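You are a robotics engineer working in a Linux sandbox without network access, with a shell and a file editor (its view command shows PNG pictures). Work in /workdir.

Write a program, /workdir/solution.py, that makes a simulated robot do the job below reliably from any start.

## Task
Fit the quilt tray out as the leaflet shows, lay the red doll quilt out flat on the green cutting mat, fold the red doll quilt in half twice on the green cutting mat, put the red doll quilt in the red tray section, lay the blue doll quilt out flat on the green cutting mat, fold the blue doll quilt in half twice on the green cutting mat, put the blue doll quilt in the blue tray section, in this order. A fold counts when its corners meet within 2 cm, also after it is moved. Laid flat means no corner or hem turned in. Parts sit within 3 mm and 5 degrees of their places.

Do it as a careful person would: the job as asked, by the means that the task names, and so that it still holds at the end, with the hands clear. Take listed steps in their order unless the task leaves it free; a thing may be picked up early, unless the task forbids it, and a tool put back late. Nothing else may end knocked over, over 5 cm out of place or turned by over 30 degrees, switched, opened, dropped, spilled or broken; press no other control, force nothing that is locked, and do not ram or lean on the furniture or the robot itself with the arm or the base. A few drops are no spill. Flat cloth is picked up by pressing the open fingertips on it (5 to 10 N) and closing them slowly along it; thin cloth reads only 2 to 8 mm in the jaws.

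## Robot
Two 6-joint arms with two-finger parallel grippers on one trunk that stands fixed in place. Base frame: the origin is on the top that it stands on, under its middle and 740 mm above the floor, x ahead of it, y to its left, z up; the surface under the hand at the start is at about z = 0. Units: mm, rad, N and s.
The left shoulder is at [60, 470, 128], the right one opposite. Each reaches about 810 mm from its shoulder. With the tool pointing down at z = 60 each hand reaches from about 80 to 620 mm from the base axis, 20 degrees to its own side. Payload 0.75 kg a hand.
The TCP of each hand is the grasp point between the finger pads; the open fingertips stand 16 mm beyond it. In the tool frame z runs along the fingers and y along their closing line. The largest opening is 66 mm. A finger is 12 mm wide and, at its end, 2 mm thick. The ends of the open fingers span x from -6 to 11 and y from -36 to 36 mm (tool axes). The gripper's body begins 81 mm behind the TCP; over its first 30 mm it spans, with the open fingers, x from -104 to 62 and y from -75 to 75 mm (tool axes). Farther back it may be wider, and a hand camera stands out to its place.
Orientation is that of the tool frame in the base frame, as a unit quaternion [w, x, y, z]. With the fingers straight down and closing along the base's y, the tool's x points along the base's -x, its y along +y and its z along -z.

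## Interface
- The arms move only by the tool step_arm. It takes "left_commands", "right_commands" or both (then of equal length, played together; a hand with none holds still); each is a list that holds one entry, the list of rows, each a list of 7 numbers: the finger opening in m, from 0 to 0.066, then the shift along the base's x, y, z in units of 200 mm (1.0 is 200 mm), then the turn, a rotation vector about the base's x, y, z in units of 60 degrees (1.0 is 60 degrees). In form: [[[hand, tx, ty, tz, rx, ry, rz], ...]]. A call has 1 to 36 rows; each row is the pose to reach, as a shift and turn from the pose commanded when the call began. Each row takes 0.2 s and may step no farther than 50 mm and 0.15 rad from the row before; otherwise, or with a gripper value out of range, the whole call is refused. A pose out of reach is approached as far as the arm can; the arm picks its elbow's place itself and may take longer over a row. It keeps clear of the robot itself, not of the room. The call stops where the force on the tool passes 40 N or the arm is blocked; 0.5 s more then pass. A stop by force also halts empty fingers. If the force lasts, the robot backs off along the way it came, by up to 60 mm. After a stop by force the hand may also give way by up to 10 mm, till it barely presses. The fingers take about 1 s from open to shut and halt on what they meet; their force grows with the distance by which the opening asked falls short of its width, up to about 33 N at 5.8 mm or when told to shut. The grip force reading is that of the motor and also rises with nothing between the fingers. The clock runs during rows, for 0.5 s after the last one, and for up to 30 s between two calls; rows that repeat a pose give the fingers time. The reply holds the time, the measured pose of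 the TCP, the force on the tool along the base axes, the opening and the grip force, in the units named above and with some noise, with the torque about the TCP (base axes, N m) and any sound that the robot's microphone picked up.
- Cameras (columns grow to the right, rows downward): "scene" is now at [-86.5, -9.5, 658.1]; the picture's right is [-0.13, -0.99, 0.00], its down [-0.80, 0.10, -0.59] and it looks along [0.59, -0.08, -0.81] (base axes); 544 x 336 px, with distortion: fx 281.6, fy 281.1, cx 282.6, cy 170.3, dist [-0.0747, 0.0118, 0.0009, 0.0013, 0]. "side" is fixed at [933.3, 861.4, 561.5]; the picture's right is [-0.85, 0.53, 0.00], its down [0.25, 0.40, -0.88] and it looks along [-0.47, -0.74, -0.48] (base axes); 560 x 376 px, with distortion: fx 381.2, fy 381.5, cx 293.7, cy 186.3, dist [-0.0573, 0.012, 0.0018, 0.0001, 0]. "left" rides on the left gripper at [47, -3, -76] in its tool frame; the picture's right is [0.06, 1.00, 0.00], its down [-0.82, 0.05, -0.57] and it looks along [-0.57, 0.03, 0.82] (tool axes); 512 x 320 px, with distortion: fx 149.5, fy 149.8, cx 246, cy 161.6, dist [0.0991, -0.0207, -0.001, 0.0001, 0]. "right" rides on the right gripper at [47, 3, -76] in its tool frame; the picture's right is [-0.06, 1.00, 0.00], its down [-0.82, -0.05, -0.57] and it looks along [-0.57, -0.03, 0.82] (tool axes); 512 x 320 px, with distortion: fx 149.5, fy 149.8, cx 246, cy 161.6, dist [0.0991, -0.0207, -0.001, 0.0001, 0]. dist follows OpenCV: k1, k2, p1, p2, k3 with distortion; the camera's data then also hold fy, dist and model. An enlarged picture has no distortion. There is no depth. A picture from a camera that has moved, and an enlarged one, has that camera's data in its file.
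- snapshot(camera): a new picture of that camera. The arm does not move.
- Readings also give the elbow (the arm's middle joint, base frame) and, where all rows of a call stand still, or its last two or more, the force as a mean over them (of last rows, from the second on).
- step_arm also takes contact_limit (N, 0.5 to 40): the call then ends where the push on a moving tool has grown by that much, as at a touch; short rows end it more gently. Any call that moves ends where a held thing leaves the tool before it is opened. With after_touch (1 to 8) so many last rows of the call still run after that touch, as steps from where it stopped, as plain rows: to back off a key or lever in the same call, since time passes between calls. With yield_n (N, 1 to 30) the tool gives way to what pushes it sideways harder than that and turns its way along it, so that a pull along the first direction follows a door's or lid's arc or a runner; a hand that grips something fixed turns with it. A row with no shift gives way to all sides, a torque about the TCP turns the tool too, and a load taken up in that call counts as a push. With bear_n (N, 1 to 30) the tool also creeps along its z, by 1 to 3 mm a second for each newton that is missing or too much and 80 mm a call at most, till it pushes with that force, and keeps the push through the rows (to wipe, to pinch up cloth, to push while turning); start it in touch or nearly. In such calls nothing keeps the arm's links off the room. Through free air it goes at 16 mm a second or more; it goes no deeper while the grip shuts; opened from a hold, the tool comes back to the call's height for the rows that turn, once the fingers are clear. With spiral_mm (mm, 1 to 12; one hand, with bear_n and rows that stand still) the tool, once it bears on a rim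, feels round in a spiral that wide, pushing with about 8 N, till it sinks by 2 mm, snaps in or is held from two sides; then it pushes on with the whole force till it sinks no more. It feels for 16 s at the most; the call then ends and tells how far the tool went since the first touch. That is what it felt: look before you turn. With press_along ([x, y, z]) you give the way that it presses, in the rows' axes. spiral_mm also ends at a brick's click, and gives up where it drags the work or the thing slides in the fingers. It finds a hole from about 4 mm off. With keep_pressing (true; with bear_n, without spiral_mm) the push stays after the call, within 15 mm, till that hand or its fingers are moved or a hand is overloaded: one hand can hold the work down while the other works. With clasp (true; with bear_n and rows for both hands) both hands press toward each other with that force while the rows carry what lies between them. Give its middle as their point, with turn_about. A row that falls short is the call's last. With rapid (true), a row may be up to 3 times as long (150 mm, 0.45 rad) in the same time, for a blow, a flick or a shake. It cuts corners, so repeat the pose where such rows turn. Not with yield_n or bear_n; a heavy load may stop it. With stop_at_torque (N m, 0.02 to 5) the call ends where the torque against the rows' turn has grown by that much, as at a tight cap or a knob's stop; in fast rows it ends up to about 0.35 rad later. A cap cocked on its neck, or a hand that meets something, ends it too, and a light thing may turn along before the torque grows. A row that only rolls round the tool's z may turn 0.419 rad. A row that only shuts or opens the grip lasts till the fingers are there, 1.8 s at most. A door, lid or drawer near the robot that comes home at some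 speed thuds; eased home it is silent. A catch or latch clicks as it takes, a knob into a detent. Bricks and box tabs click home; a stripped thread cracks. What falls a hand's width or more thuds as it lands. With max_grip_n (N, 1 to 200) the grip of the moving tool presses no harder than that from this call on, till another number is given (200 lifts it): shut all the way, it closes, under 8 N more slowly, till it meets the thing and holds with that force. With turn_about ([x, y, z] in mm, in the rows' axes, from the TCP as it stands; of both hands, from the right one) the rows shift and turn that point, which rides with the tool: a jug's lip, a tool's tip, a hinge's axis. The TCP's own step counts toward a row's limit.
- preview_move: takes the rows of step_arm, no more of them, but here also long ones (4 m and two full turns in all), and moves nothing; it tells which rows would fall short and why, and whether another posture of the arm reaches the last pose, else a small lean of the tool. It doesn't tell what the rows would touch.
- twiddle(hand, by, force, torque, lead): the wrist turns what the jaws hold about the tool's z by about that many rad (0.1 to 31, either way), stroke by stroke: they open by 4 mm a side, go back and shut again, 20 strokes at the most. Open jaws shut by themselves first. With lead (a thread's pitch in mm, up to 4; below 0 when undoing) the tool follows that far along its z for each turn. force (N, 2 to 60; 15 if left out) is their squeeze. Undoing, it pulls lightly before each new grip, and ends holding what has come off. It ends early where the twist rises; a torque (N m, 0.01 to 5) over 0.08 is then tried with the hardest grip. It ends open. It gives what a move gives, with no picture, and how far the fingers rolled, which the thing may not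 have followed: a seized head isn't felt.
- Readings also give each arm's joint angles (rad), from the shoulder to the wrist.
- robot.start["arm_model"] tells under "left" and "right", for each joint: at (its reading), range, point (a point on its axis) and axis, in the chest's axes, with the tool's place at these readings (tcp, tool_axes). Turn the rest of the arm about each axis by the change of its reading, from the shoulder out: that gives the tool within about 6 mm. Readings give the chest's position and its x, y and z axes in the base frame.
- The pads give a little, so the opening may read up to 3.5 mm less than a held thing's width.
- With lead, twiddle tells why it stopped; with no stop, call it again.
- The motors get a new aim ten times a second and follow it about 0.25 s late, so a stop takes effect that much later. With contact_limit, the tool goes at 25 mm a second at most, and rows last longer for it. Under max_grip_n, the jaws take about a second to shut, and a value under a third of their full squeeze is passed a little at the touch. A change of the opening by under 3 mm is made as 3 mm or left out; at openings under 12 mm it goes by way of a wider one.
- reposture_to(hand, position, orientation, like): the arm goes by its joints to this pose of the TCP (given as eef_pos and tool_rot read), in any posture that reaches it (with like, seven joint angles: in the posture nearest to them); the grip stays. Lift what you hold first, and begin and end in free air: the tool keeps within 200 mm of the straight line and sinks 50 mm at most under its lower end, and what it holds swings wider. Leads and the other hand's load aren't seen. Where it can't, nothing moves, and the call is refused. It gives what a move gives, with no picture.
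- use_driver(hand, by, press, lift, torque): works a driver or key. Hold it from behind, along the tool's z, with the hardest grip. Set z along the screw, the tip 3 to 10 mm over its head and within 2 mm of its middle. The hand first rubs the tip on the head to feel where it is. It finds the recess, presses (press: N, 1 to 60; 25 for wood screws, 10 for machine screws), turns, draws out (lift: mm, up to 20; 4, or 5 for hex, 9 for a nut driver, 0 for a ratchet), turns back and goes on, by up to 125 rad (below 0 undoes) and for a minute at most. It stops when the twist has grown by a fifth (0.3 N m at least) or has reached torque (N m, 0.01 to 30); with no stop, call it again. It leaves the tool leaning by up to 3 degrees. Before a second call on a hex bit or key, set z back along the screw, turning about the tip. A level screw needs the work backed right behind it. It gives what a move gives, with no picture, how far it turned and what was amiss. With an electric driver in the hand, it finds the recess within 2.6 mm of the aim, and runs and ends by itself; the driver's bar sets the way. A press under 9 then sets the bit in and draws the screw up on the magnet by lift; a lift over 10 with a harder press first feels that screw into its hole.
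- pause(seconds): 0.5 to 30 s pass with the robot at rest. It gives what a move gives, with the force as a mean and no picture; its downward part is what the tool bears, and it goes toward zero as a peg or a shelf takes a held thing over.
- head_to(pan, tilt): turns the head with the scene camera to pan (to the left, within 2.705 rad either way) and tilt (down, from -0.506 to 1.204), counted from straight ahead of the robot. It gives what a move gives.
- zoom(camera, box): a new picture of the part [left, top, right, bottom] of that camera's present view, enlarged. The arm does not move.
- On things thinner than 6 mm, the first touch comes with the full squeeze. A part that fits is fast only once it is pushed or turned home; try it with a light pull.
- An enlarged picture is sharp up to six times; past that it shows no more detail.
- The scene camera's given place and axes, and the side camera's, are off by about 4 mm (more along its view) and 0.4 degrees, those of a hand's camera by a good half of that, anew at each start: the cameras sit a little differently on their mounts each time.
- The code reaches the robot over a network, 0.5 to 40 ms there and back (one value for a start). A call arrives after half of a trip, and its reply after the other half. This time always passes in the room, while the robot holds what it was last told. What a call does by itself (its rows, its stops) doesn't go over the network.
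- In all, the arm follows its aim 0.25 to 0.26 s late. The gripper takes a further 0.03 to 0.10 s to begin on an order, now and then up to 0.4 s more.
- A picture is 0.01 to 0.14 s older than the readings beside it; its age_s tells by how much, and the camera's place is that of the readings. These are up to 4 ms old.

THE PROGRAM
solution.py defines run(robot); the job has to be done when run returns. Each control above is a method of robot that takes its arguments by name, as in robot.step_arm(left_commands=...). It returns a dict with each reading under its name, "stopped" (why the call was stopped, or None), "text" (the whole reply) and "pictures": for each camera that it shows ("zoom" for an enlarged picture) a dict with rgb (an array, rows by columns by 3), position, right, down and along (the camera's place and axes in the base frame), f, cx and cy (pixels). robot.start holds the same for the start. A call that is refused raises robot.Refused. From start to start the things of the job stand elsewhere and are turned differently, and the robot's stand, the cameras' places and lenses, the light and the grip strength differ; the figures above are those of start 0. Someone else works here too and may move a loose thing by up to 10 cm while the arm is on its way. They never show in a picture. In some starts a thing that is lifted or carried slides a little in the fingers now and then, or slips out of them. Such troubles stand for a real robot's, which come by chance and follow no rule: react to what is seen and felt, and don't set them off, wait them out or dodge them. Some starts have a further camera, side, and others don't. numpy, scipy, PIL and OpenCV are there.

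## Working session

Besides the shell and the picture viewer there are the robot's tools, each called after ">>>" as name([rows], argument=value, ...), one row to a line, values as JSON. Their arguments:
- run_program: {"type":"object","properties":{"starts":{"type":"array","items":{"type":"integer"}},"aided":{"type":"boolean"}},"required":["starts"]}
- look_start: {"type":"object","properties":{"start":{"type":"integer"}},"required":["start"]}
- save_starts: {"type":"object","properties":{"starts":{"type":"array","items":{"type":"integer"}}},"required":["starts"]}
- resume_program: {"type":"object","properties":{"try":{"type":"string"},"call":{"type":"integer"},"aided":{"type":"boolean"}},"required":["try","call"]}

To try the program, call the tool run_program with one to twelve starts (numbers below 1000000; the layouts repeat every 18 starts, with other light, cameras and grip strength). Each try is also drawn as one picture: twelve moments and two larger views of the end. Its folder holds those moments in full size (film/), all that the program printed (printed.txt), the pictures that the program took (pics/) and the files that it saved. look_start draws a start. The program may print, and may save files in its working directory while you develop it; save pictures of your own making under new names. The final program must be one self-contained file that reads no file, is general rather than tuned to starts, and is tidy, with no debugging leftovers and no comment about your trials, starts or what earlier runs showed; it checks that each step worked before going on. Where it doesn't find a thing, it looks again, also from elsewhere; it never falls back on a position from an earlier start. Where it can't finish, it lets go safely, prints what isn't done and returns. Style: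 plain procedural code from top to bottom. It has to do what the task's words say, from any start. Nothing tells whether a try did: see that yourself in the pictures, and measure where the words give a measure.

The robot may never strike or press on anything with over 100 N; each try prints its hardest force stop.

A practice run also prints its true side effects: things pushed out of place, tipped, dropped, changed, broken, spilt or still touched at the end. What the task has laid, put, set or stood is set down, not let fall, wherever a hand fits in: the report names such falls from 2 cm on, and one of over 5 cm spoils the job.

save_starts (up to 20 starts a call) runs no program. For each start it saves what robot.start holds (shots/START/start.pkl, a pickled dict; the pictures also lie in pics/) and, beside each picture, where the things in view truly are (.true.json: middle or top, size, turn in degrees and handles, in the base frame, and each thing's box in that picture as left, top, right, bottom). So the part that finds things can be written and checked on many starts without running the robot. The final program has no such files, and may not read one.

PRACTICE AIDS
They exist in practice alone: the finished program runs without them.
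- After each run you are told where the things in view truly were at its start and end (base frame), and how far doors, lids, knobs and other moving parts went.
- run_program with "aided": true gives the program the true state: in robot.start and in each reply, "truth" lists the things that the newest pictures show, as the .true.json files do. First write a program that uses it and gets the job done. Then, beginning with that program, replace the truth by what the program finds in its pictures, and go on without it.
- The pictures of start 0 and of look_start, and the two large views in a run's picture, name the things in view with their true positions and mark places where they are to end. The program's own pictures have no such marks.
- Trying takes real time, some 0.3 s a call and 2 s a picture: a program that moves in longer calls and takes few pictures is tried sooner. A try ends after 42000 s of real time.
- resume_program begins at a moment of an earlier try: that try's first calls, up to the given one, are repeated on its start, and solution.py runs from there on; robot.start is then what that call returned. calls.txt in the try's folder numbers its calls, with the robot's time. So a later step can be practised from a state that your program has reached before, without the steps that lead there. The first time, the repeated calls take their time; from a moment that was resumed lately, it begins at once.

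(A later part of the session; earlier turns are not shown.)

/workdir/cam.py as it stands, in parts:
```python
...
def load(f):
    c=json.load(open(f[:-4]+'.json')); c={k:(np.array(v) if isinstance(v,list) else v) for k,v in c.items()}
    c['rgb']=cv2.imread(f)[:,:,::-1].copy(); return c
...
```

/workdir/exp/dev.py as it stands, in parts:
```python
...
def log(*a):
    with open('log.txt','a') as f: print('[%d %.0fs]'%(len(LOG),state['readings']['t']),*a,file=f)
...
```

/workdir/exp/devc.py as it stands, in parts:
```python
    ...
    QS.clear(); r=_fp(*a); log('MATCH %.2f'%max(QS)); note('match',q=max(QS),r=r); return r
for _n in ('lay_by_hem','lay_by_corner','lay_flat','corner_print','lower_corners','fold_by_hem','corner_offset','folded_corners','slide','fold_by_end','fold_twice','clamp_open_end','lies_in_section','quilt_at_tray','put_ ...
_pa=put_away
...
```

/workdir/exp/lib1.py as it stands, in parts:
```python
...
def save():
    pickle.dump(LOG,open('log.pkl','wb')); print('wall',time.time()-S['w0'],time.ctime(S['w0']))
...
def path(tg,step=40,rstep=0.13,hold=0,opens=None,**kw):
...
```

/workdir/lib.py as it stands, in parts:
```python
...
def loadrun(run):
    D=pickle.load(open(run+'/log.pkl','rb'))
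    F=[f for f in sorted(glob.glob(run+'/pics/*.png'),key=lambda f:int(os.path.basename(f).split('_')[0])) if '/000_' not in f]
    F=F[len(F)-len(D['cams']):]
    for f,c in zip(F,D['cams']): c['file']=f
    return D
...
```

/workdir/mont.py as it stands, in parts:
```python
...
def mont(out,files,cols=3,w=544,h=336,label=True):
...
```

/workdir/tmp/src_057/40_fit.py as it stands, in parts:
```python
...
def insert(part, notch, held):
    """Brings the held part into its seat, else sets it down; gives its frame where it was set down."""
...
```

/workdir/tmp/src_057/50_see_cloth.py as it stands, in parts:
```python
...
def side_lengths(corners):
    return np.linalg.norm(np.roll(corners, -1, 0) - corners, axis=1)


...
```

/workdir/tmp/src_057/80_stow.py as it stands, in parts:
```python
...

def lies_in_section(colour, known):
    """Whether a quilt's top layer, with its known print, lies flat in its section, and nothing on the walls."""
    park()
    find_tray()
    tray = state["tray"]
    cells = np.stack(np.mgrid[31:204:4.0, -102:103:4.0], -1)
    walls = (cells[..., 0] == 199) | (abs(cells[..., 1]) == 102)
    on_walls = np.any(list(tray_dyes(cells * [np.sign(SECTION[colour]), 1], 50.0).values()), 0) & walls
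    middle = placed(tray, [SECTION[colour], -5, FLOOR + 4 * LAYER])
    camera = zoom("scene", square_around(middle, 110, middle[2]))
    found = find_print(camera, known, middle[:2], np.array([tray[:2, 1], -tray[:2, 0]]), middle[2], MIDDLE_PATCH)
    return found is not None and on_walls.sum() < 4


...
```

```bash
cd /workdir && for d in runs/05[3-6]_start*; do echo "== $d"; grep -E "TRUE .* (fold_by_end|f2end|clin|clshut|paend|stowed) pack" $d/log.txt | sed -E 's/^\[[0-9]+ ([0-9]+s)\] TRUE /\1 /; s/pack at \[[^]]*\] //; s/ z \[.*top/ top/' ; done 2>/dev/null | head -220
```

```text
== runs/053_start33
== runs/053_start34
== runs/053_start40
== runs/053_start41
== runs/053_start43
== runs/053_start44
== runs/053_start45
== runs/053_start46
== runs/054_start2
== runs/055_start33
234s red f2end order [1 2 0 3] d [[7, -14], [48, 26], [40, 17]] top 72.0 SPREAD 57
244s red fold_by_end order [1 2 3 0] d [[6, -12], [9, -7], [14, 3]] top 34.0 SPREAD 17
244s red fold_by_end order [1 2 3 0] d [[6, -12], [9, -7], [14, 3]] top 34.0 SPREAD 17
506s red f2end order [2 3 1 0] d [[9, -10], [58, 31], [12, -4]] top 64.0 SPREAD 66
514s red fold_by_end order [2 3 0 1] d [[9, -10], [6, -1], [12, 6]] top 43.0 SPREAD 16
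514s red fold_by_end order [2 3 0 1] d [[9, -10], [6, -1], [12, 6]] top 43.0 SPREAD 16
714s red f2end order [0 1 3 2] d [[4, -15], [47, 22], [12, 1]] top 59.0 SPREAD 57
722s red fold_by_end order [0 1 2 3] d [[4, -15], [5, -4], [3, 1]] top 46.0 SPREAD 16
== runs/055_start34
304s red f2end order [0 3 2 1] d [[3, -3], [20, 1], [53, 24]] top 53.0 SPREAD 58
314s red fold_by_end order [0 3 2 1] d [[3, -3], [12, 0], [9, 12]] top 34.0 SPREAD 16
314s red fold_by_end order [0 3 2 1] d [[3, -3], [12, 0], [9, 12]] top 34.0 SPREAD 16
587s red f2end order [2 1 0 3] d [[4, -11], [23, 1], [65, 31]] top 48.0 SPREAD 74
595s red fold_by_end order [2 1 0 3] d [[4, -11], [19, 1], [12, 10]] top 42.0 SPREAD 22
== runs/055_start35
240s red f2end order [1 2 0 3] d [[-2, 0], [46, 22], [16, 4]] top 48.0 SPREAD 53
249s red fold_by_end order [1 2 3 0] d [[-1, 0], [3, 0], [12, 7]] top 32.0 SPREAD 15
249s red fold_by_end order [1 2 3 0] d [[-1, 0], [3, 0], [12, 7]] top 32.0 SPREAD 15
520s red f2end order [3 2 1 0] d [[3, -7], [19, -1], [60, 25]] top 60.0 SPREAD 65
528s red fold_by_end order [3 2 1 0] d [[2, -6], [5, -10], [10, -1]] top 42.0 SPREAD 11
528s red fold_by_end order [3 2 1 0] d [[2, -6], [5, -10], [10, -1]] top 42.0 SPREAD 11
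762s red f2end order [1 2 3 0] d [[2, -6], [17, -12], [34, 5]] top 52.0 SPREAD 34
770s red fold_by_end order [1 2 3 0] d [[2, -6], [7, -11], [17, -4]] top 32.0 SPREAD 17
== runs/055_start36
204s red f2end order [2 1 3 0] d [[2, -8], [51, 20], [21, 2]] top 60.0 SPREAD 56
211s red fold_by_end order [2 1 0 3] d [[2, -8], [-3, -14], [1, 1]] top 39.0 SPREAD 16
211s red fold_by_end order [2 1 0 3] d [[2, -8], [-3, -14], [1, 1]] top 39.0 SPREAD 16
384s red f2end order [3 0 2 1] d [[-3, -6], [36, 20], [11, 2]] top 52.0 SPREAD 47
393s red fold_by_end order [3 0 1 2] d [[-3, -7], [-4, -2], [3, 7]] top 30.0 SPREAD 15
393s red fold_by_end order [3 0 1 2] d [[-3, -7], [-4, -2], [3, 7]] top 30.0 SPREAD 15
648s red f2end order [2 1 3 0] d [[3, 0], [61, 27], [26, 2]] top 60.0 SPREAD 67
656s red fold_by_end order [2 1 0 3] d [[2, 0], [9, -11], [9, -1]] top 35.0 SPREAD 14
== runs/055_start37
214s red f2end order [2 1 3 0] d [[7, 1], [54, 25], [17, 5]] top 62.0 SPREAD 60
221s red fold_by_end order [2 1 0 3] d [[6, 0], [2, -10], [5, 1]] top 36.0 SPREAD 11
221s red fold_by_end order [2 1 0 3] d [[6, 0], [2, -10], [5, 1]] top 36.0 SPREAD 11
522s red f2end order [1 2 3 0] d [[11, -13], [20, 4], [49, 26]] top 55.0 SPREAD 55
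531s red fold_by_end order [1 2 3 0] d [[10, -12], [12, 4], [9, 11]] top 37.0 SPREAD 23
531s red fold_by_end order [1 2 3 0] d [[10, -12], [12, 4], [9, 11]] top 37.0 SPREAD 23
677s red f2end order [3 2 1 0] d [[5, -8], [45, 28], [64, 27]] top 61.0 SPREAD 69
685s red fold_by_end order [3 2 1 0] d [[5, -7], [-3, -11], [4, 2]] top 43.0 SPREAD 15
== runs/055_start38
208s red f2end order [1 2 3 0] d [[-1, -2], [12, 6], [56, 21]] top 51.0 SPREAD 61
218s red fold_by_end order [1 2 3 0] d [[-1, -3], [5, 9], [12, 10]] top 33.0 SPREAD 18
218s red fold_by_end order [1 2 3 0] d [[-1, -3], [5, 9], [12, 10]] top 33.0 SPREAD 18
474s red f2end order [0 3 1 2] d [[4, -7], [61, 26], [17, -1]] top 70.0 SPREAD 66
482s red fold_by_end order [0 3 2 1] d [[4, -6], [7, -7], [10, 1]] top 43.0 SPREAD 10
482s red fold_by_end order [0 3 2 1] d [[4, -6], [7, -7], [10, 1]] top 43.0 SPREAD 10
751s red f2end order [0 1 3 2] d [[8, -14], [50, 24], [15, -6]] top 57.0 SPREAD 56
758s red fold_by_end order [0 1 2 3] d [[8, -13], [6, -10], [4, 1]] top 44.0 SPREAD 15
== runs/055_start39
236s red f2end order [2 3 0 1] d [[7, -22], [15, 6], [53, 22]] top 71.0 SPREAD 64
245s red fold_by_end order [2 3 0 1] d [[5, -20], [10, 5], [10, 8]] top 45.0 SPREAD 28
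245s red fold_by_end order [2 3 0 1] d [[5, -20], [10, 5], [10, 8]] top 45.0 SPREAD 28
451s red f2end order [2 3 0 1] d [[-1, -7], [8, -6], [65, 24]] top 61.0 SPREAD 73
458s red fold_by_end order [2 3 0 1] d [[-2, -7], [-1, -7], [6, -1]] top 44.0 SPREAD 10
458s red fold_by_end order [2 3 0 1] d [[-2, -7], [-1, -7], [6, -1]] top 44.0 SPREAD 10
786s red f2end order [1 0 3 2] d [[-1, -7], [4, -8], [43, 24]] top 67.0 SPREAD 54
793s red fold_by_end order [1 0 3 2] d [[-1, -7], [-1, -5], [3, -4]] top 37.0 SPREAD 7
== runs/055_start40
246s red f2end order [2 1 3 0] d [[8, -8], [59, 30], [27, 6]] top 56.0 SPREAD 66
253s red fold_by_end order [2 1 0 3] d [[8, -7], [8, -5], [13, 6]] top 33.0 SPREAD 14
253s red fold_by_end order [2 1 0 3] d [[8, -7], [8, -5], [13, 6]] top 33.0 SPREAD 14
416s red f2end order [3 0 1 2] d [[3, -1], [14, 5], [20, 0]] top 48.0 SPREAD 20
424s red fold_by_end order [3 0 1 2] d [[3, -1], [11, 9], [14, 5]] top 33.0 SPREAD 15
424s red fold_by_end order [3 0 1 2] d [[3, -1], [11, 9], [14, 5]] top 33.0 SPREAD 15
857s red f2end order [3 2 1 0] d [[-1, -7], [25, 5], [45, 14]] top 54.0 SPREAD 51
866s red fold_by_end order [3 2 1 0] d [[-1, -7], [9, -4], [13, 5]] top 41.0 SPREAD 18
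== runs/055_start41
246s red f2end order [2 3 1 0] d [[8, -12], [62, 27], [24, 6]] top 59.0 SPREAD 67
253s red fold_by_end order [2 3 0 1] d [[7, -11], [8, -3], [7, -1]] top 45.0 SPREAD 13
253s red fold_by_end order [2 3 0 1] d [[7, -11], [8, -3], [7, -1]] top 45.0 SPREAD 13
== runs/055_start42
239s red f2end order [3 2 0 1] d [[5, -9], [48, 22], [34, 6]] top 58.0 SPREAD 53
248s red fold_by_end order [3 2 1 0] d [[5, -8], [5, -13], [12, 0]] top 47.0 SPREAD 15
248s red fold_by_end order [3 2 1 0] d [[5, -8], [5, -13], [12, 0]] top 47.0 SPREAD 15
420s red f2end order [0 1 2 3] d [[-3, -1], [27, 15], [55, 28]] top 74.0 SPREAD 65
434s red fold_by_end order [0 1 2 3] d [[-3, -1], [-1, 7], [54, -12]] top 47.0 SPREAD 58
434s red fold_by_end order [0 1 2 3] d [[-3, -1], [-1, 7], [54, -12]] top 47.0 SPREAD 58
602s red f2end order [1 0 2 3] d [[7, -12], [45, 22], [15, -5]] top 54.0 SPREAD 51
610s red fold_by_end order [0 1 3 2] d [[-7, 11], [-4, -3], [-2, 11]] top 49.0 SPREAD 14
== runs/055_start43
296s red f2end order [0 3 2 1] d [[5, -15], [10, -6], [49, 19]] top 47.0 SPREAD 56
305s red fold_by_end order [0 3 2 1] d [[4, -14], [2, -3], [5, 3]] top 32.0 SPREAD 17
305s red fold_by_end order [0 3 2 1] d [[4, -14], [2, -3], [5, 3]] top 32.0 SPREAD 17
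616s red f2end order [2 1 3 0] d [[4, -10], [61, 28], [28, 7]] top 57.0 SPREAD 68
623s red fold_by_end order [2 1 0 3] d [[3, -10], [7, -6], [7, 4]] top 36.0 SPREAD 15
== runs/055_start44
236s red f2end order [1 2 0 3] d [[5, -14], [59, 18], [15, -4]] top 58.0 SPREAD 63
244s red fold_by_end order [1 2 3 0] d [[4, -12], [1, -12], [1, -7]] top 37.0 SPREAD 13
244s red fold_by_end order [1 2 3 0] d [[4, -12], [1, -12], [1, -7]] top 37.0 SPREAD 13
512s red f2end order [1 2 3 0] d [[8, -8], [20, -3], [50, 19]] top 52.0 SPREAD 53
522s red fold_by_end order [1 2 3 0] d [[6, -8], [10, -5], [10, 2]] top 39.0 SPREAD 11
522s red fold_by_end order [1 2 3 0] d [[6, -8], [10, -5], [10, 2]] top 39.0 SPREAD 11
814s red f2end order [1 0 3 2] d [[4, -13], [34, 20], [62, 25]] top 57.0 SPREAD 69
822s red fold_by_end order [1 0 3 2] d [[3, -13], [-10, -11], [-3, -5]] top 37.0 SPREAD 15
== runs/056_start47
385s red f2end order [2 3 0 1] d [[-3, -6], [1, -12], [49, 20]] top 66.0 SPREAD 58
429s red clin order [2 3 0 1] d [[4, -7], [5, -8], [4, -4]] top 47.0 SPREAD 9
432s red clshut order [2 3 0 1] d [[6, -6], [0, -3], [2, 6]] top 53.0 SPREAD 13
451s red paend order [2 3 0 1] d [[7, -4], [-3, 7], [-2, 21]] top 68.0 SPREAD 27
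457s red stowed order [2 3 0 1] d [[6, -16], [10, -14], [10, -8]] top 49.0 SPREAD 17
827s blue f2end order [3 2 1 0] d [[-3, 2], [8, -2], [47, 21]] top 65.0 SPREAD 53
871s blue clin order [3 2 1 0] d [[-6, -3], [-1, -7], [-7, 9]] top 48.0 SPREAD 17
874s blue clshut order [3 2 1 0] d [[-6, -3], [3, -5], [-7, 13]] top 51.0 SPREAD 21
894s blue paend order [3 2 1 0] d [[-3, -6], [7, -8], [-9, 14]] top 71.0 SPREAD 27
900s blue stowed order [3 2 1 0] d [[-4, -5], [5, -11], [1, 6]] top 42.0 SPREAD 17
== runs/056_start48
538s red f2end order [0 3 2 1] d [[-2, -2], [6, -4], [64, 19]] top 52.0 SPREAD 69
580s red clin order [0 3 2 1] d [[-5, -6], [-7, -4], [-7, 0]] top 45.0 SPREAD 8
584s red clshut order [0 3 2 1] d [[-5, -6], [-8, -4], [-7, 16]] top 58.0 SPREAD 22
603s red paend order [0 3 2 1] d [[1, -10], [-5, -3], [-9, 30]] top 72.0 SPREAD 41
609s red stowed order [0 3 2 1] d [[-4, -11], [2, -13], [0, -2]] top 35.0 SPREAD 13
767s blue f2end order [1 2 3 0] d [[-5, -3], [7, -1], [64, 19]] top 55.0 SPREAD 72
810s blue clin order [1 2 3 0] d [[-1, -8], [-4, -5], [-7, -2]] top 54.0 SPREAD 8
814s blue clshut order [1 2 3 0] d [[-3, -9], [-4, -7], [-13, -3]] top 52.0 SPREAD 13
823s blue stowed order [1 2 3 0] d [[-8, -7], [-5, -4], [-5, -1]] top 31.0 SPREAD 11
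== runs/056_start49
666s red f2end order [1 2 0 3] d [[-4, -3], [47, 17], [10, 1]] top 56.0 SPREAD 55
709s red clin order [1 2 3 0] d [[-5, -7], [-4, -8], [-5, -1]] top 44.0 SPREAD 9
712s red clshut order [1 2 3 0] d [[-4, -6], [-6, -7], [-7, 3]] top 48.0 SPREAD 10
731s red paend order [1 2 3 0] d [[-4, -8], [-9, -1], [-14, 16]] top 66.0 SPREAD 26
737s red stowed order [1 2 3 0] d [[2, -9], [5, -10], [3, 3]] top 35.0 SPREAD 13
920s blue f2end order [3 0 2 1] d [[-3, -2], [46, 20], [13, -3]] top 51.0 SPREAD 54
964s blue clin order [3 0 1 2] d [[-8, -7], [-6, -6], [-12, -2]] top 44.0 SPREAD 12
967s blue clshut order [3 0 1 2] d [[-12, -6], [-13, 0], [-17, 8]] top 50.0 SPREAD 19
986s blue paend order [3 0 1 2] d [[-12, -2], [-16, 10], [-20, 21]] top 71.0 SPREAD 29
992s blue stowed order [3 0 1 2] d [[-2, -10], [0, -8], [-4, -2]] top 43.0 SPREAD 10
== runs/056_start50
386s red f2end order [2 3 1 0] d [[1, -6], [57, 24], [19, -3]] top 55.0 SPREAD 64
429s red clin order [2 3 0 1] d [[4, -4], [4, -3], [-6, 1]] top 47.0 SPREAD 11
432s red clshut order [2 3 0 1] d [[4, -4], [1, 0], [-7, 7]] top 53.0 SPREAD 16
451s red paend order [2 3 0 1] d [[10, -5], [-2, 23], [-9, 31]] top 71.0 SPREAD 41
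457s red stowed order [2 3 0 1] d [[4, -13], [10, -13], [-3, -1]] top 48.0 SPREAD 18
980s blue f2end order [2 1 3 0] d [[0, -1], [56, 24], [9, 0]] top 56.0 SPREAD 61
1024s blue clin order [2 1 0 3] d [[-9, -3], [-8, -4], [-12, 0]] top 41.0 SPREAD 12
1027s blue clshut order [2 1 0 3] d [[-12, -5], [-10, -5], [-15, 4]] top 50.0 SPREAD 16
1046s blue paend order [2 1 0 3] d [[-9, -6], [-8, 0], [-15, 12]] top 69.0 SPREAD 19
1053s blue stowed order [2 1 0 3] d [[0, -12], [2, -10], [-4, 0]] top 38.0 SPREAD 13
== runs/056_start51
== runs/056_start52
== runs/056_start53
570s red f2end order [0 1 3 2] d [[4, -9], [50, 21], [13, -5]] top 67.0 SPREAD 55
615s red clin order [0 1 2 3] d [[7, -3], [7, -9], [-1, 3]] top 55.0 SPREAD 14
618s red clshut order [0 1 2 3] d [[7, -3], [2, -4], [-1, 6]] top 56.0 SPREAD 12
637s red paend order [0 1 3 2] d [[11, -6], [-2, 14], [2, 4]] top 64.0 SPREAD 24
643s red stowed order [0 1 2 3] d [[7, -9], [12, -15], [0, -1]] top 54.0 SPREAD 19
918s blue f2end order [1 2 3 0] d [[-1, -4], [4, -6], [42, 19]] top 67.0 SPREAD 49
962s blue clin order [1 2 3 0] d [[-3, -6], [-4, -5], [-7, 0]] top 44.0 SPREAD 7
965s blue clshut order [1 2 3 0] d [[-4, -7], [-8, -7], [-10, 0]] top 51.0 SPREAD 11
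984s blue paend order [1 2 3 0] d [[2, -10], [-4, -6], [-9, 6]] top 66.0 SPREAD 19
991s blue stowed order [1 2 3 0] d [[0, -11], [4, -12], [0, -3]] top 41.0 SPREAD 13
== runs/056_start54
488s red f2end order [2 3 1 0] d [[1, -7], [49, 23], [14, -6]] top 56.0 SPREAD 57
533s red clin order [2 3 0 1] d [[5, -4], [4, -2], [-4, 0]] top 51.0 SPREAD 10
536s red clshut order [2 3 0 1] d [[6, -3], [5, 0], [-1, 2]] top 54.0 SPREAD 9
556s red paend order [2 3 0 1] d [[-1, 2], [-9, 12], [-15, 18]] top 74.0 SPREAD 23
562s red stowed order [2 3 0 1] d [[8, -10], [10, -1], [0, 5]] top 49.0 SPREAD 17
720s blue f2end order [1 2 3 0] d [[-5, -1], [4, -4], [44, 22]] top 55.0 SPREAD 54
764s blue clin order [1 2 3 0] d [[-6, -8], [-7, -6], [-10, -4]] top 43.0 SPREAD 11
767s blue clshut order [1 2 3 0] d [[-6, -8], [-7, -6], [-13, -1]] top 52.0 SPREAD 13
786s blue paend order [1 2 3 0] d [[-4, -10], [-8, -4], [-18, 9]] top 73.0 SPREAD 24
793s blue stowed order [1 2 3 0] d [[2, -12], [3, -8], [0, -3]] top 38.0 SPREAD 12
== runs/056_start55
484s red f2end order [2 3 1 0] d [[-3, -1], [61, 9], [5, -10]] top 51.0 SPREAD 65
731s red f2end order [3 2 0 1] d [[1, -3], [52, 19], [17, -2]] top 58.0 SPREAD 56
775s red clin order [3 2 1 0] d [[-6, -2], [2, -11], [-3, 3]] top 43.0 SPREAD 15
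779s red clshut order [3 2 1 0] d [[-5, -3], [2, -10], [-1, 4]] top 54.0 SPREAD 14
798s red paend order [3 2 0 1] d [[-4, -4], [-3, 11], [2, -4]] top 68.0 SPREAD 16
804s red stowed order [3 2 1 0] d [[1, -5], [12, -11], [5, 5]] top 48.0 SPREAD 17
1016s blue f2end order [1 2 3 0] d [[-3, 0], [7, -4], [41, 19]] top 57.0 SPREAD 48
1061s blue clin order [1 2 3 0] d [[-3, -5], [-1, -9], [-6, -1]] top 45.0 SPREAD 9
1064s blue clshut order [1 2 3 0] d [[-5, -6], [-4, -10], [-8, -1]] top 55.0 SPREAD 11
1084s blue paend order [1 2 3 0] d [[-5, -7], [-7, -6], [-14, 8]] top 75.0 SPREAD 17
1090s blue stowed order [1 2 3 0] d [[-1, -8], [5, -11], [-1, 2]] top 43.0 SPREAD 14
== runs/056_start56
478s red f2end order [1 2 0 3] d [[-1, 0], [54, 20], [9, -3]] top 67.0 SPREAD 59
523s red clin order [1 2 3 0] d [[-6, -3], [1, -8], [-4, 2]] top 45.0 SPREAD 11
526s red clshut order [1 2 3 0] d [[-5, -4], [-2, -8], [-4, 2]] top 47.0 SPREAD 10
544s red paend order [1 2 3 0] d [[-2, -5], [0, -3], [-3, 9]] top 63.0 SPREAD 14
550s red stowed order [1 2 3 0] d [[0, -5], [9, -12], [2, 3]] top 42.0 SPREAD 17
1091s blue f2end order [2 3 1 0] d [[0, -3], [47, 21], [0, -1]] top 64.0 SPREAD 53
1135s blue clin order [2 3 0 1] d [[3, -4], [-3, -8], [-1, -3]] top 45.0 SPREAD 9
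1138s blue clshut order [2 3 0 1] d [[3, -4], [-3, -7], [0, -1]] top 52.0 SPREAD 8
1158s blue paend order [2 3 0 1] d [[7, -6], [-3, -6], [-1, 6]] top 70.0 SPREAD 14
1164s blue stowed order [2 3 0 1] d [[4, -13], [-2, -11], [1, -4]] top 46.0 SPREAD 14
== runs/056_start57
== runs/056_start58
402s red f2end order [1 2 3 0] d [[-5, 0], [7, -6], [43, 3]] top 69.0 SPREAD 48
446s red clin order [1 2 3 0] d [[-9, -6], [-9, -7], [-10, 5]] top 41.0 SPREAD 12
449s red clshut order [1 2 3 0] d [[-4, -5], [-14, -5], [-12, 7]] top 47.0 SPREAD 15
468s red paend order [1 2 3 0] d [[4, -5], [-16, 4], [-15, 20]] top 64.0 SPREAD 31
474s red stowed order [1 2 3 0] d [[-4, -7], [2, -8], [-3, 7]] top 41.0 SPREAD 16
658s blue f2end order [3 2 1 0] d [[0, -5], [15, -4], [47, 15]] top 54.0 SPREAD 51
701s blue clin order [3 2 1 0] d [[-1, -5], [2, -1], [-3, 5]] top 44.0 SPREAD 10
705s blue clshut order [3 2 1 0] d [[-2, -4], [0, -1], [-4, 7]] top 46.0 SPREAD 11
724s blue paend order [3 2 1 0] d [[2, -7], [2, -2], [-7, 14]] top 63.0 SPREAD 23
731s blue stowed order [3 2 1 0] d [[3, -11], [10, -11], [4, 1]] top 44.0 SPREAD 15
```

```bash
cd /workdir && cat > tmp/an_pred.py <<'EOF'
import pickle,glob,sys,numpy as np
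np.set_printoptions(precision=1,suppress=True,linewidth=200)
rows=[]
for d in sorted(sum([glob.glob(a) for a in sys.argv[1:]],[])):
    try: L=pickle.load(open(d+'/log.pkl','rb'))
    except Exception as e: continue
    ev=L['state'].get('events',[]); offs=[]
    for e in ev:
        if e['kind']=='lay_flat': offs=[]; flat=e['C']
        if e['kind']=='corner_offset': offs.append((e['r'],e['C']))
        if e['kind']=='clin': pre=e['C']
        if e['kind']=='put_away' and e['r'] and e['C'] is not None:
            # identify layers from flat state: near-left=L3, near-right=L2, far-left=L4, far-right=L1
            F=flat[:,:2]; c=F.mean(0); idx={}
            for i,p in enumerate(F-c): idx[{(0,1):3,(0,0):2,(1,1):4,(1,0):1}[(int(p[0]>0),int(p[1]>0))]]=i
            o=[idx[k] for k in (1,2,3,4)]; C=e['C'][o]; P=pre[o]
            side=np.linalg.norm(flat[idx[3],:2]-flat[idx[2],:2])
            print(d[5:],e['colour'][0],'w%.0f'%side,'meas L',offs[0][0],'R',offs[1][0],'2',offs[2][0],'| L3-L4',C[2,:2]-C[3,:2],'L2-L1',C[1,:2]-C[0,:2],'L4-L1',C[3,:2]-C[0,:2],'z',C[:,2],'at',C[0,:2].round())
            rows.append(np.r_[offs[0][0],offs[1][0],offs[2][0],C[2,:2]-C[3,:2],C[1,:2]-C[0,:2],C[3,:2]-C[0,:2],e['colour']=='red',side>286])
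R=np.array(rows); np.save('tmp/pred.npy',R)
print('mean',R.mean(0)); print('sd',R.std(0))
for nm,a,b,s in (('L3-L4 x',6,0,1),('L3-L4 y',7,1,1),('L2-L1 x',8,2,1),('L2-L1 y',9,3,1),('L4-L1 x',10,5,1),('L4-L1 y',11,4,1)):
    r=R[:,a]-s*R[:,b]; print(nm,'resid mean %.1f sd %.1f (raw sd %.1f) corr %.2f'%(r.mean(),r.std(),R[:,a].std(),np.corrcoef(R[:,a],R[:,b])[0,1]),'red %.1f blue %.1f'%(r[R[:,12]>0].mean(),r[R[:,12]==0].mean()))
EOF
python3 tmp/an_pred.py 'runs/056_start*'
```

```text
056_start47 r w273 meas L [ 1. 12.] R [ 4.  -6.5] 2 [-0.9  7.7] | L3-L4 [ 0. -6.] L2-L1 [  6.1 -16. ] L4-L1 [10.  -7.9] z [ 9. 12. 20. 28.] at [ 201. -492.]
056_start47 b w272 meas L [-0.8  8.5] R [ 4.8 -3.2] 2 [ 9.4 -8.1] | L3-L4 [  4.1 -17. ] L2-L1 [-4. -5.] L4-L1 [1. 6.] z [ 9. 14. 19. 31.] at [ 405. -482.]
056_start48 r w295 meas L [ 0.5 10.5] R [ 4.5 -3. ] 2 [-0.9 -5. ] | L3-L4 [  2. -11.] L2-L1 [ -4. -11.] L4-L1 [ 0. -2.] z [ 9. 15. 21. 32.] at [ 210. -439.]
056_start49 r w297 meas L [8.2 8.3] R [ 4.1 -5.4] 2 [-2.  1.] | L3-L4 [  2. -13.] L2-L1 [ 2. -9.] L4-L1 [3. 3.] z [ 9. 13. 22. 32.] at [ 196. -453.]
056_start49 b w293 meas L [ 3.  10.4] R [ 1.9 -4. ] 2 [-1.5 -1.5] | L3-L4 [ 4. -6.] L2-L1 [ -2. -10.] L4-L1 [-4. -2.] z [ 9. 12. 23. 32.] at [ 404. -459.]
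056_start50 r w276 meas L [9.2 9.3] R [ 3.4 -2.7] 2 [ 0.8 -2.1] | L3-L4 [ 13. -12.] L2-L1 [  4. -13.] L4-L1 [-3. -1.] z [ 9. 13. 22. 31.] at [ 191. -445.]
056_start50 b w295 meas L [2.7 6.9] R [ 2.5 -1.1] 2 [-0.5 -1.5] | L3-L4 [  6. -10.] L2-L1 [ -0. -12.] L4-L1 [-4.  0.] z [ 9. 14. 20. 28.] at [ 400. -455.]
056_start53 r w274 meas L [ 1. 10.] R [ 9.9 -2.7] 2 [0.8 2.9] | L3-L4 [ 12.1 -13.9] L2-L1 [ 7. -9.] L4-L1 [ 0. -1.] z [10. 14. 17. 24.] at [ 209. -494.]
056_start53 b w294 meas L [1.5 9.4] R [ 7.6 -2.8] 2 [-1. -0.] | L3-L4 [ 4. -9.] L2-L1 [  0.1 -11. ] L4-L1 [ 0. -3.] z [ 9. 15. 21. 27.] at [ 415. -491.]
056_start54 r w273 meas L [ 4.8 12.6] R [ 1.9 -0.7] 2 [-2.1  2.8] | L3-L4 [10.  -5.9] L2-L1 [  8.1 -10. ] L4-L1 [-0.  5.] z [ 9. 15. 21. 30.] at [ 211. -473.]
056_start54 b w296 meas L [ 0.8 11. ] R [ 3.9 -3.6] 2 [-2.  -0.5] | L3-L4 [ 3. -5.] L2-L1 [  2.1 -12. ] L4-L1 [ 0. -3.] z [ 9. 15. 21. 29.] at [ 419. -452.]
056_start55 r w272 meas L [0.4 8. ] R [ 3.7 -3.8] 2 [ 1.5 -0. ] | L3-L4 [  7.1 -16. ] L2-L1 [ 1. -5.] L4-L1 [5. 5.] z [ 9. 14. 26. 32.] at [ 187. -453.]
056_start55 b w297 meas L [-0.7 19. ] R [-0.6 -3. ] 2 [-1.  0.] | L3-L4 [  6. -13.] L2-L1 [-1. -8.] L4-L1 [-1.  2.] z [ 9. 14. 21. 27.] at [ 402. -461.]
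056_start56 r w297 meas L [ 2.1 10.8] R [ 2.6 -3.4] 2 [0.5 1. ] | L3-L4 [  7. -15.] L2-L1 [-0. -5.] L4-L1 [2. 3.] z [ 9. 14. 22. 26.] at [ 206. -504.]
056_start56 b w275 meas L [ 1.2 10. ] R [ 4.1 -3.9] 2 [0.4 2.5] | L3-L4 [-3. -7.] L2-L1 [  4. -13.] L4-L1 [ 1. -4.] z [ 9. 12. 23. 28.] at [ 405. -506.]
056_start58 r w297 meas L [-1.1 11.6] R [ 2.7 -4.9] 2 [ 7.  -0.6] | L3-L4 [  5.1 -15. ] L2-L1 [-4. -7.] L4-L1 [-3.  7.] z [ 9. 14. 21. 26.] at [ 219. -502.]
056_start58 b w271 meas L [7. 8.] R [ 5.2 -3.7] 2 [ 1.5 -2. ] | L3-L4 [  6. -12.] L2-L1 [  3. -11.] L4-L1 [4. 1.] z [ 9. 12. 22. 30.] at [ 403. -499.]
mean [  2.4  10.4   3.9  -3.4   0.6  -0.2   5.2 -11.    1.3  -9.8   0.6   0.5   0.5   0.5]
sd [3.  2.6 2.3 1.4 3.  3.3 3.9 3.8 3.6 3.  3.4 3.9 0.5 0.5]
L3-L4 x resid mean 2.8 sd 4.1 (raw sd 3.9) corr 0.32 red 3.6 blue 1.9
L3-L4 y resid mean -21.4 sd 4.3 (raw sd 3.8) corr 0.14 red -22.3 blue -20.3
L2-L1 x resid mean -2.6 sd 3.7 (raw sd 3.6) corr 0.27 red -1.9 blue -3.4
L2-L1 y resid mean -6.4 sd 3.2 (raw sd 3.0) corr 0.10 red -5.8 blue -7.1
L4-L1 x resid mean 0.8 sd 3.5 (raw sd 3.4) corr 0.47 red 0.7 blue 1.0
L4-L1 y resid mean -0.1 sd 3.4 (raw sd 3.9) corr 0.54 red 0.7 blue -1.0
```

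```bash
cd /workdir && cat show.py mont.py lib.py | head -80; ls runs/056_start53 runs/056_start53/pics | head -30
```

```text
# show.py run [names] [first last] : montage of a run's pictures, labelled by tag
import sys
from lib import *
run=sys.argv[1]; names=sys.argv[2].split(',') if len(sys.argv)>2 else None
lo,hi=(int(sys.argv[3]),int(sys.argv[4])) if len(sys.argv)>4 else (17,999)
cols=int(sys.argv[5]) if len(sys.argv)>5 else 4
D=loadrun(run); ims=[]
for k,c in enumerate(D['cams']):
    if lo<=k<=hi and (names is None or names==['all'] or c['name'] in names):
        im=cv2.imread(c['file']); cv2.putText(im,'%d %s'%(k,c['tag']),(4,22),0,0.8,(0,255,255),2); ims.append(im)
mont('tmp/m.png',ims,cols,1600//cols,int(1600//cols*0.68)); print(len(ims))
import cv2,sys,numpy as np
def mont(out,files,cols=3,w=544,h=336,label=True):
    ims=[]
    for f in files:
        im=cv2.imread(f) if isinstance(f,str) else f
        s=min(w/im.shape[1],h/im.shape[0])
        im=cv2.resize(im,None,fx=s,fy=s,interpolation=cv2.INTER_AREA if s<1 else cv2.INTER_CUBIC)
        c=np.zeros((h,w,3),np.uint8); c[:min(h,im.shape[0]),:min(w,im.shape[1])]=im[:h,:w]
        if label and isinstance(f,str): cv2.putText(c,f.split('/')[-1][:-4],(3,14),0,0.5,(0,255,255),1)
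        ims.append(c)
    while len(ims)%cols: ims.append(np.zeros((h,w,3),np.uint8))
    cv2.imwrite(out,np.vstack([np.hstack(ims[i:i+cols]) for i in range(0,len(ims),cols)]))
if __name__=='__main__':
    cols=int(sys.argv[1]); w=int(sys.argv[2]); h=int(sys.argv[3])
    mont('tmp/m.png',sys.argv[4:],cols,w,h)
# offline access to the sources
import glob,pickle,json,os,sys
for _f in sorted(glob.glob('/workdir/src/[0-8]*.py')): exec(compile(open(_f).read(),_f,'exec'))
np.set_printoptions(precision=2,suppress=True,linewidth=200)
from mont import mont
def loadpic(f):
    c=json.load(open(f[:-4]+'.json')); c={k:(np.array(v) if isinstance(v,list) else v) for k,v in c.items()}
    c['rgb']=cv2.imread(f)[:,:,::-1].copy(); return c
def loadrun(run):
    D=pickle.load(open(run+'/log.pkl','rb'))
    F=[f for f in sorted(glob.glob(run+'/pics/*.png'),key=lambda f:int(os.path.basename(f).split('_')[0])) if '/000_' not in f]
    F=F[len(F)-len(D['cams']):]
    for f,c in zip(F,D['cams']): c['file']=f
    return D
def camof(c): return {**c['cam'],'rgb':cv2.imread(c['file'])[:,:,::-1].copy()}
runs/056_start53:
calls.txt
film
film.png
log.pkl
log.txt
pics
printed.txt
solution.py

runs/056_start53/pics:
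000_left.json
000_left.png
000_right.json
000_right.png
000_scene.json
000_scene.png
000_side.json
000_side.png
002_scene.json
002_scene.png
003_zoom.json
003_zoom.png
005_left.json
005_left.png
008_left.json
008_left.png
010_left.json
010_left.png
013_left.json
```

```bash
cd /workdir && cat > tmp/stowpics.py <<'EOF'
import sys; sys.path.insert(0,'.')
from lib import *
ims=[]
for run in sorted(glob.glob(sys.argv[1])):
    try: D=loadrun(run)
    except: continue
    for e in D['state'].get('events',[]):
        if e['kind']=='lay_flat': F=e['r']; w=side_lengths(F)[1]
        if e['kind']=='lies_in_section':
            c=D['cams'][e['k']]; im=cv2.imread(c['file']); cv2.putText(im,'%s %s w%.0f'%(run[-2:],e['colour'],w),(4,30),0,1.0,(0,255,255),2); ims.append(im)
mont('tmp/m.png',ims,5,380,300); print(len(ims))
EOF
python3 tmp/stowpics.py 'runs/056_start*'
```

```text
17
```

View /workdir/tmp/m.png

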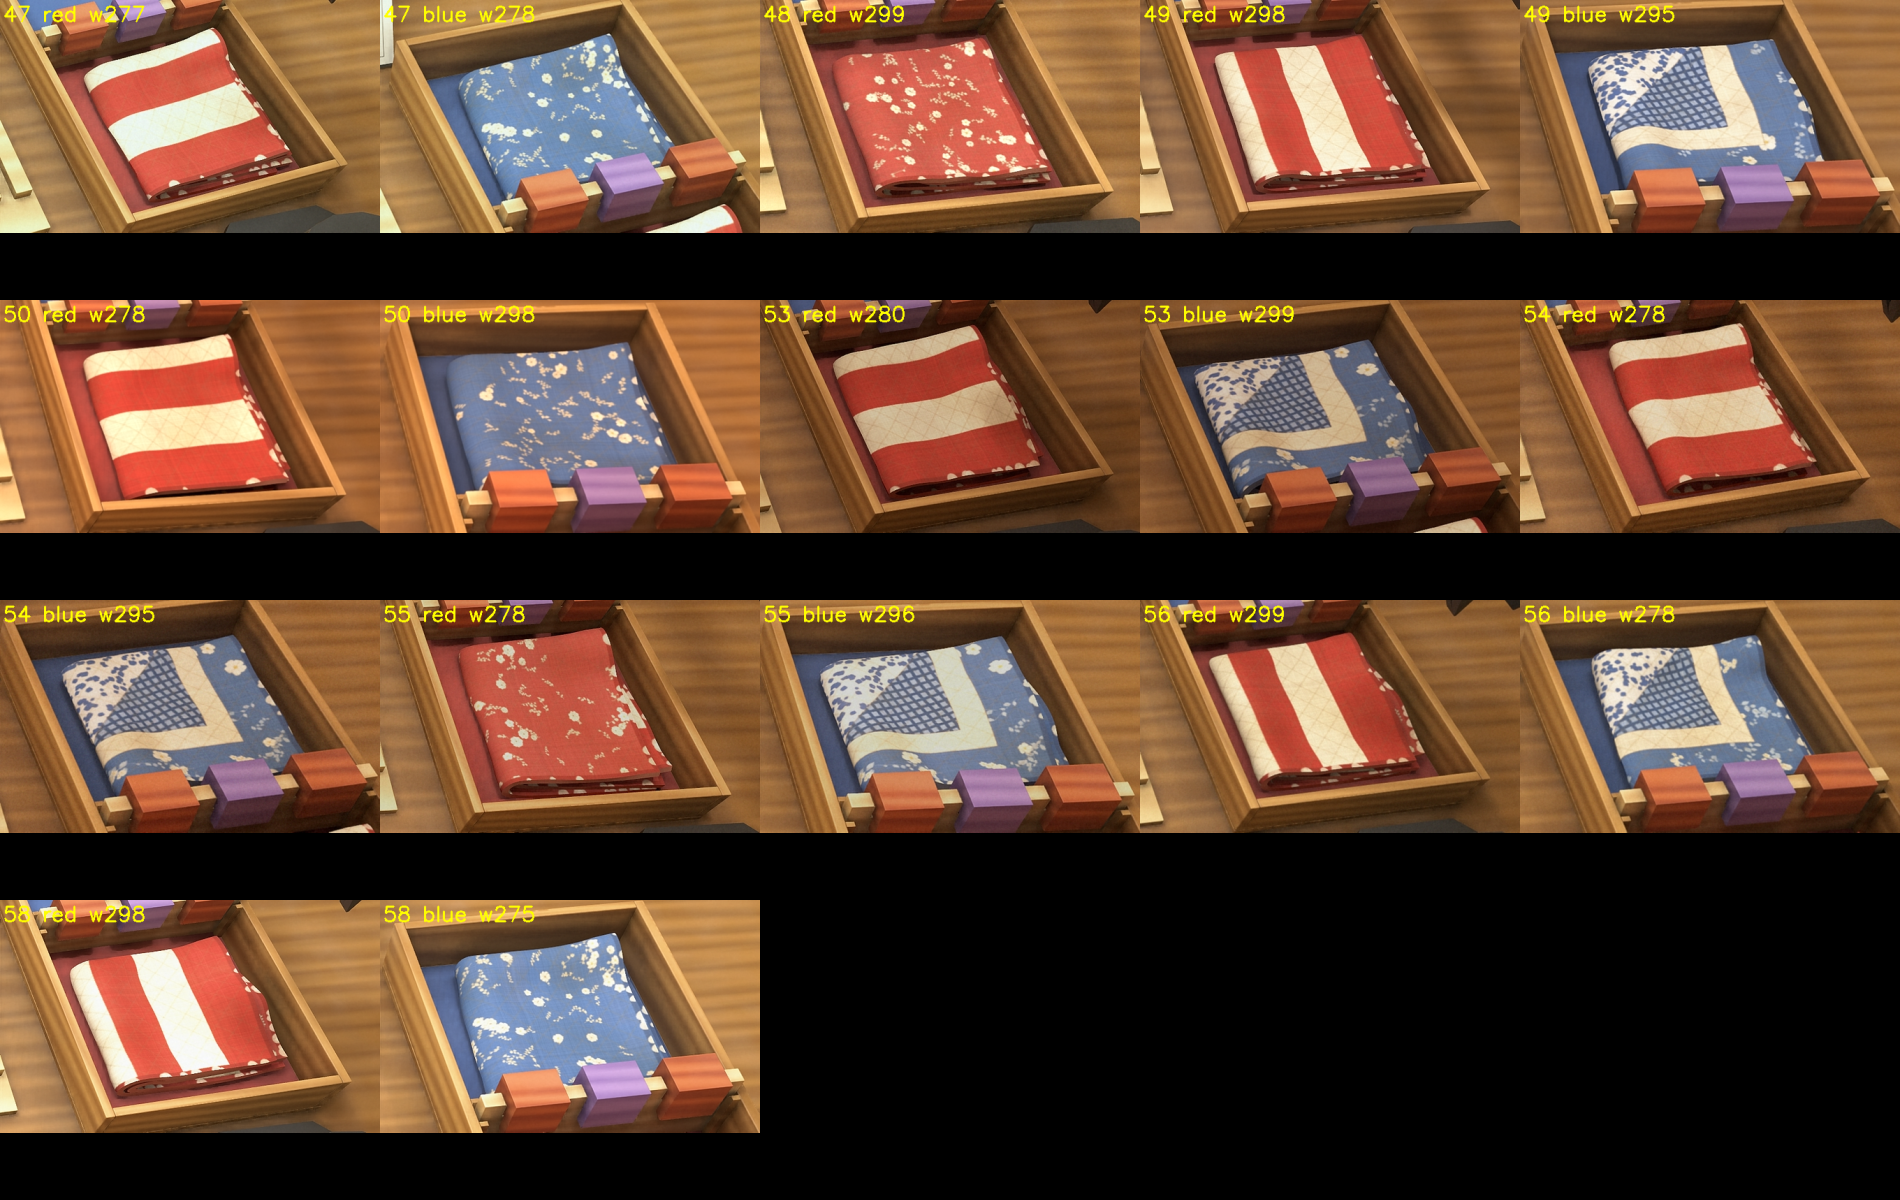

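```bash
cd /workdir && grep -c "left the tool" runs/05[5-7]_start*/log.txt | tr '\n' ' ' | sed 's/runs\///g; s/\/log.txt//g'; echo; grep -h "left the tool" runs/05[5-7]_start*/log.txt | cut -c1-220 | head -30; echo; for d in runs/056_start*; do echo -n "$d: "; grep -E ">> (lay_by_hem|lay_by_corner|fold_twice|put_away)|Unfinished" $d/log.txt | sed -E 's/.*>> //; s/lay_by_hem/h/; s/lay_by_corner/c/; s/fold_twice/F/; s/put_away/P|/' | tr -d '\n' | cut -c1-100; echo; done; cat exp/k1.py exp/k2.py; tail -12 exp/devc.py; cat tmp/dry.py
```

```text
055_start33:2 055_start34:0 055_start35:2 055_start36:2 055_start37:4 055_start38:2 055_start39:2 055_start40:0 055_start41:2 055_start42:0 055_start43:0 055_start44:0 056_start47:0 056_start48:0 056_start49:0 056_start50:2 056_start51:0 056_start52:0 056_start53:0 056_start54:0 056_start55:0 056_start56:0 056_start57:0 056_start58:0 057_start48:0 057_start49:0 057_start51:0 057_start52:0 057_start54:0 057_start57:0 057_start59:0 057_start60:0 057_start61:0 057_start62:0 057_start63:0 057_start64:0 
[297 528s]   move left (490.4 34.8 330.0 | -90.0 22.9 -33.0) err (-128.7 -3.2 -191.6 | 20.4 -9.2 5.0) F [1.0, 0.9, 1.0] gap 4.9 stopped in row 4 (right hand): the held thing left the tool; the commanded pose is now the
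[297 528s]   move right (490.4 -77.9 330.0 | 90.0 22.9 33.0) err (-89.9 6.2 -187.9 | 20.3 -28.3 -5.5) F [1.7, 0.8, 1.0] gap 0.0 stopped in row 4 (right hand): the held thing left the tool; the commanded pose is now the
[76 136s]   move left (190.0 58.1 12.0 | -90.0 22.9 -17.6) err (91.6 11.4 135.1 | 1.0 1.0 0.7) F [-0.7, 0.5, -0.6] gap 0.0 stopped in row 15 (left hand): the held thing left the tool; the commanded pose is now the
[76 136s]   move right (190.0 -116.3 12.0 | 90.0 22.9 17.6) err (93.3 -10.0 135.7 | -0.3 1.2 -0.5) F [0.0, 0.3, 0.0] gap 3.6 stopped in row 15 (left hand): the held thing left the tool; the commanded pose is now the
[273 481s]   move left (184.6 125.7 12.0 | -90.0 22.9 -12.9) err (235.9 14.6 214.7 | 1.1 1.3 1.2) F [3.4, -3.9, 2.9] gap 0.0 stopped in row 8 (left hand): the held thing left the tool; the commanded pose is now the 
[273 481s]   move right (184.6 -67.5 12.0 | 90.0 22.9 12.9) err (238.1 -15.8 212.5 | -0.6 1.5 -1.5) F [1.1, 1.3, 1.1] gap 3.8 stopped in row 8 (left hand): the held thing left the tool; the commanded pose is now the 
[62 109s]   move left (248.8 156.4 12.0 | -90.0 22.9 0.0) err (-0.0 15.8 8.4 | 0.9 1.2 0.7) F [0.7, -2.8, 0.2] gap 6.1 stopped in row 18 (right hand): the held thing left the tool; the commanded pose is now th
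[62 109s]   move right (248.8 -93.5 12.0 | 90.0 22.9 0.0) err (4.5 -13.7 9.5 | -0.8 1.3 -1.0) F [-0.4, 0.6, 1.2] gap 0.0 stopped in row 18 (right hand): the held thing left the tool; the commanded pose is now th
[198 379s]   move left (194.8 133.3 12.0 | -90.0 22.9 -10.3) err (12.7 12.0 22.2 | 0.2 1.7 0.9) F [0.6, -1.5, 0.1] gap 6.5 stopped in row 21 (right hand): the held thing left the tool; the commanded pose is now th
[198 379s]   move right (194.8 -70.5 12.0 | 90.0 22.9 10.3) err (9.6 -11.0 17.5 | -0.4 1.6 -0.7) F [-0.4, -1.0, -0.5] gap 0.0 stopped in row 21 (right hand): the held thing left the tool; the commanded pose is now th
[166 303s]   move left (489.5 67.6 330.0 | -90.0 22.9 -18.7) err (-65.4 -2.1 -111.9 | -6.3 -15.0 1.6) F [2.1, -2.5, 2.1] gap 0.0 stopped in row 9 (left hand): the held thing left the tool; the commanded pose is now the 
[166 303s]   move right (489.5 -102.3 330.0 | 90.0 22.9 18.7) err (-82.5 8.6 -110.3 | -6.6 -12.8 -0.3) F [-2.2, -0.9, -1.4] gap 2.0 stopped in row 9 (left hand): the held thing left the tool; the commanded pose is now th
[295 519s]   move left (240.3 94.7 12.0 | -90.0 22.9 -5.2) err (71.6 14.0 129.1 | 1.4 1.0 0.8) F [-0.9, 2.0, -1.3] gap 0.0 stopped in row 13 (left hand): the held thing left the tool; the commanded pose is now the
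[295 519s]   move right (240.3 -129.2 12.0 | 90.0 22.9 5.2) err (69.6 -12.2 130.4 | -0.9 1.4 -1.0) F [-1.2, 0.1, -0.4] gap 4.0 stopped in row 13 (left hand): the held thing left the tool; the commanded pose is now the
[171 304s]   move left (488.6 85.0 330.0 | -90.0 22.9 -32.6) err (-41.3 -3.3 -63.0 | -0.4 -9.4 0.0) F [2.0, -1.0, 1.8] gap 0.0 stopped in row 9 (left hand): the held thing left the tool; the commanded pose is now the 
[171 304s]   move right (488.6 -29.0 330.0 | 90.0 22.9 32.6) err (-40.0 4.1 -59.6 | 0.5 -7.2 0.6) F [-0.4, -1.2, -2.1] gap 3.1 stopped in row 9 (left hand): the held thing left the tool; the commanded pose is now the 
[441 759s]   move left (484.2 106.2 330.0 | -90.0 22.9 -23.8) err (-134.4 17.4 -174.9 | 27.2 -9.9 5.7) F [2.6, -3.5, 1.4] gap 6.3 stopped in row 5 (right hand): the held thing left the tool; the commanded pose is now the
[441 759s]   move right (484.2 -43.5 330.0 | 90.0 22.9 23.8) err (-71.5 47.9 -179.4 | 13.6 -25.5 3.0) F [6.2, 7.8, 1.7] gap 0.0 stopped in row 5 (right hand): the held thing left the tool; the commanded pose is now the

runs/056_start47: cchhFP|cchhhhFhhhFP|

runs/056_start48: ccchhhhFP|chhFP|ccccchhh

runs/056_start49: cchhhhhFP|cchhFP|

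runs/056_start50: cchhFP|cchhhhFhhhchhhFP|

runs/056_start51: 
runs/056_start52: 
runs/056_start53: chhFhchhhFP|cchhFhhFP|

runs/056_start54: cchhFP|chhFP|

runs/056_start55: cchhhhFchhFhFP|ccchhFP|

runs/056_start56: chhFhhhFP|cchhFhhcchhFhhhFP|

runs/056_start57: 
runs/056_start58: chhhFP|cchhFP|

run=guarded(whole)
def main():
    calibrate(); fit_out_tray()
run=guarded(main)
def find_print(*a):
    QS.clear(); r=_fp(*a); log('MATCH %.2f'%max(QS)); note('match',q=max(QS),r=r); return r
for _n in ('lay_by_hem','lay_by_corner','lay_flat','corner_print','lower_corners','fold_by_hem','corner_offset','folded_corners','slide','fold_by_end','fold_twice','clamp_open_end','lies_in_section','quilt_at_tray','put_away','quilt_has_moved'): noted(_n)
_pa=put_away
def put_away(colour):
    r=_pa(colour); tell(colour,'stowed'); dump(); return r
_run=run
def whole():
    global begin
    b,begin=begin,lambda r:None
    try: _run(state['robot'])
    finally: begin=b
import sys,glob,os; sys.path.insert(0,'/workdir'); os.chdir('/workdir')
import lib, mock
D=lib.loadrun('runs/049_start37'); cams=[c for c in D['cams'] if c['name']=='scene']; pic=lib.camof([c for c in cams if 'outline' in c][0])
start=lib.pickle.load(open(sorted(glob.glob('shots/*/start.pkl'))[0],'rb'))
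G={}; src=''.join(open(f).read() for f in sorted(glob.glob('src/*.py')))
stubs='''
JOINT_PLAY[:]=0; SIM={}
def calibrate(): state.update({k:v for k,v in OLD.items() if k in('mat','tray','divider','mat colour','scene error','backdrop','fixtures','scene to hand')}); snapshot('scene')
def fit_out_tray(): pass
def note_backdrop(): pass
def find_tray(): pass
def quilt_has_moved(): return False
def rect(d,w,a,c): return turned(np.array([[-d,-w],[d,-w],[d,w],[-d,w]])/2,a)+state['mat'][:2]+c
def ring(c): return np.vstack([np.linspace(a,b,int(np.linalg.norm(a-b)/2),endpoint=False) for a,b in loop(list(c))])
_q0=quilt_outline
def quilt_outline(colour,*a):
    _q0(colour,*a); o=next(SIM['looks']); return None if o is None else ring(rect(*o))
_c0=corner_offset
def corner_offset(*a): _c0(*a); return np.array(next(SIM['offsets']),float)
_l0=lower_corners
def lower_corners(c,g): _l0(c,g); return g+1
_s0=lies_in_section
def lies_in_section(*a): _s0(*a); return next(SIM['in'])
_t0=quilt_at_tray
def quilt_at_tray(c): _t0(c); return next(SIM['tray'])
def gap(h): g=state['readings'][h+'_finger_gap']; return 10. if g<7 else g
flat=(276,298,0.02,(-30,25)); chain=[(296,140,1.57,(-85,20)),(290,140,0.61,(-24,44)),(145,145,0.61,(-80,3)),(145,145,1.55,(-70,97))]
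SIM['looks']=iter([(100,120,0.3,(-50,260)),(200,290,0,(0,20)),flat,flat,*chain,None,None,flat,*chain,flat,*chain])
SIM['offsets']=iter([(20,0),(0,12),(0,-2),(2,0),(0,12),(0,-2),(2,0),(0,12),(0,-2),(2,0)]); SIM['in']=iter([False,True,True]); SIM['tray']=iter([np.array([500,-400,55.]),np.array([240,-330,55.]),None,None,None,None])
'''
class R(mock.Mock):
    def __init__(s): super().__init__(); s.r['head pan, tilt']=[0,0.9]; s.r['truth']=[c for c in cams if c['truth']][-1]['truth']; [s.r.update({h+'_wrist_force':0,h+'_gripper_force':0}) for h in lib.HANDS]; s.start={**s.r,'pictures':start['pictures']}
    def zoom(s,camera,box): return {**s.r,'stopped':None,'text':'','pictures':{'zoom':pic}}
    def snapshot(s,camera): return {**s.r,'stopped':None,'text':'','pictures':start['pictures']}
    def head_to(s,pan,tilt): return {**s.r,'stopped':None,'text':''}
G['OLD']=D['state']; exec(src+stubs+open('exp/dev.py').read()+open('exp/devc.py').read()+open('exp/k1.py').read(),G)
os.chdir('tmp'); os.path.exists('log.txt') and os.remove('log.txt'); r=R(); G['run'](r)
print(max(lib.np.linalg.norm(p-200*A[:,2]-lib.SHOULDER[h]) for h,p,A in r.trace))
```

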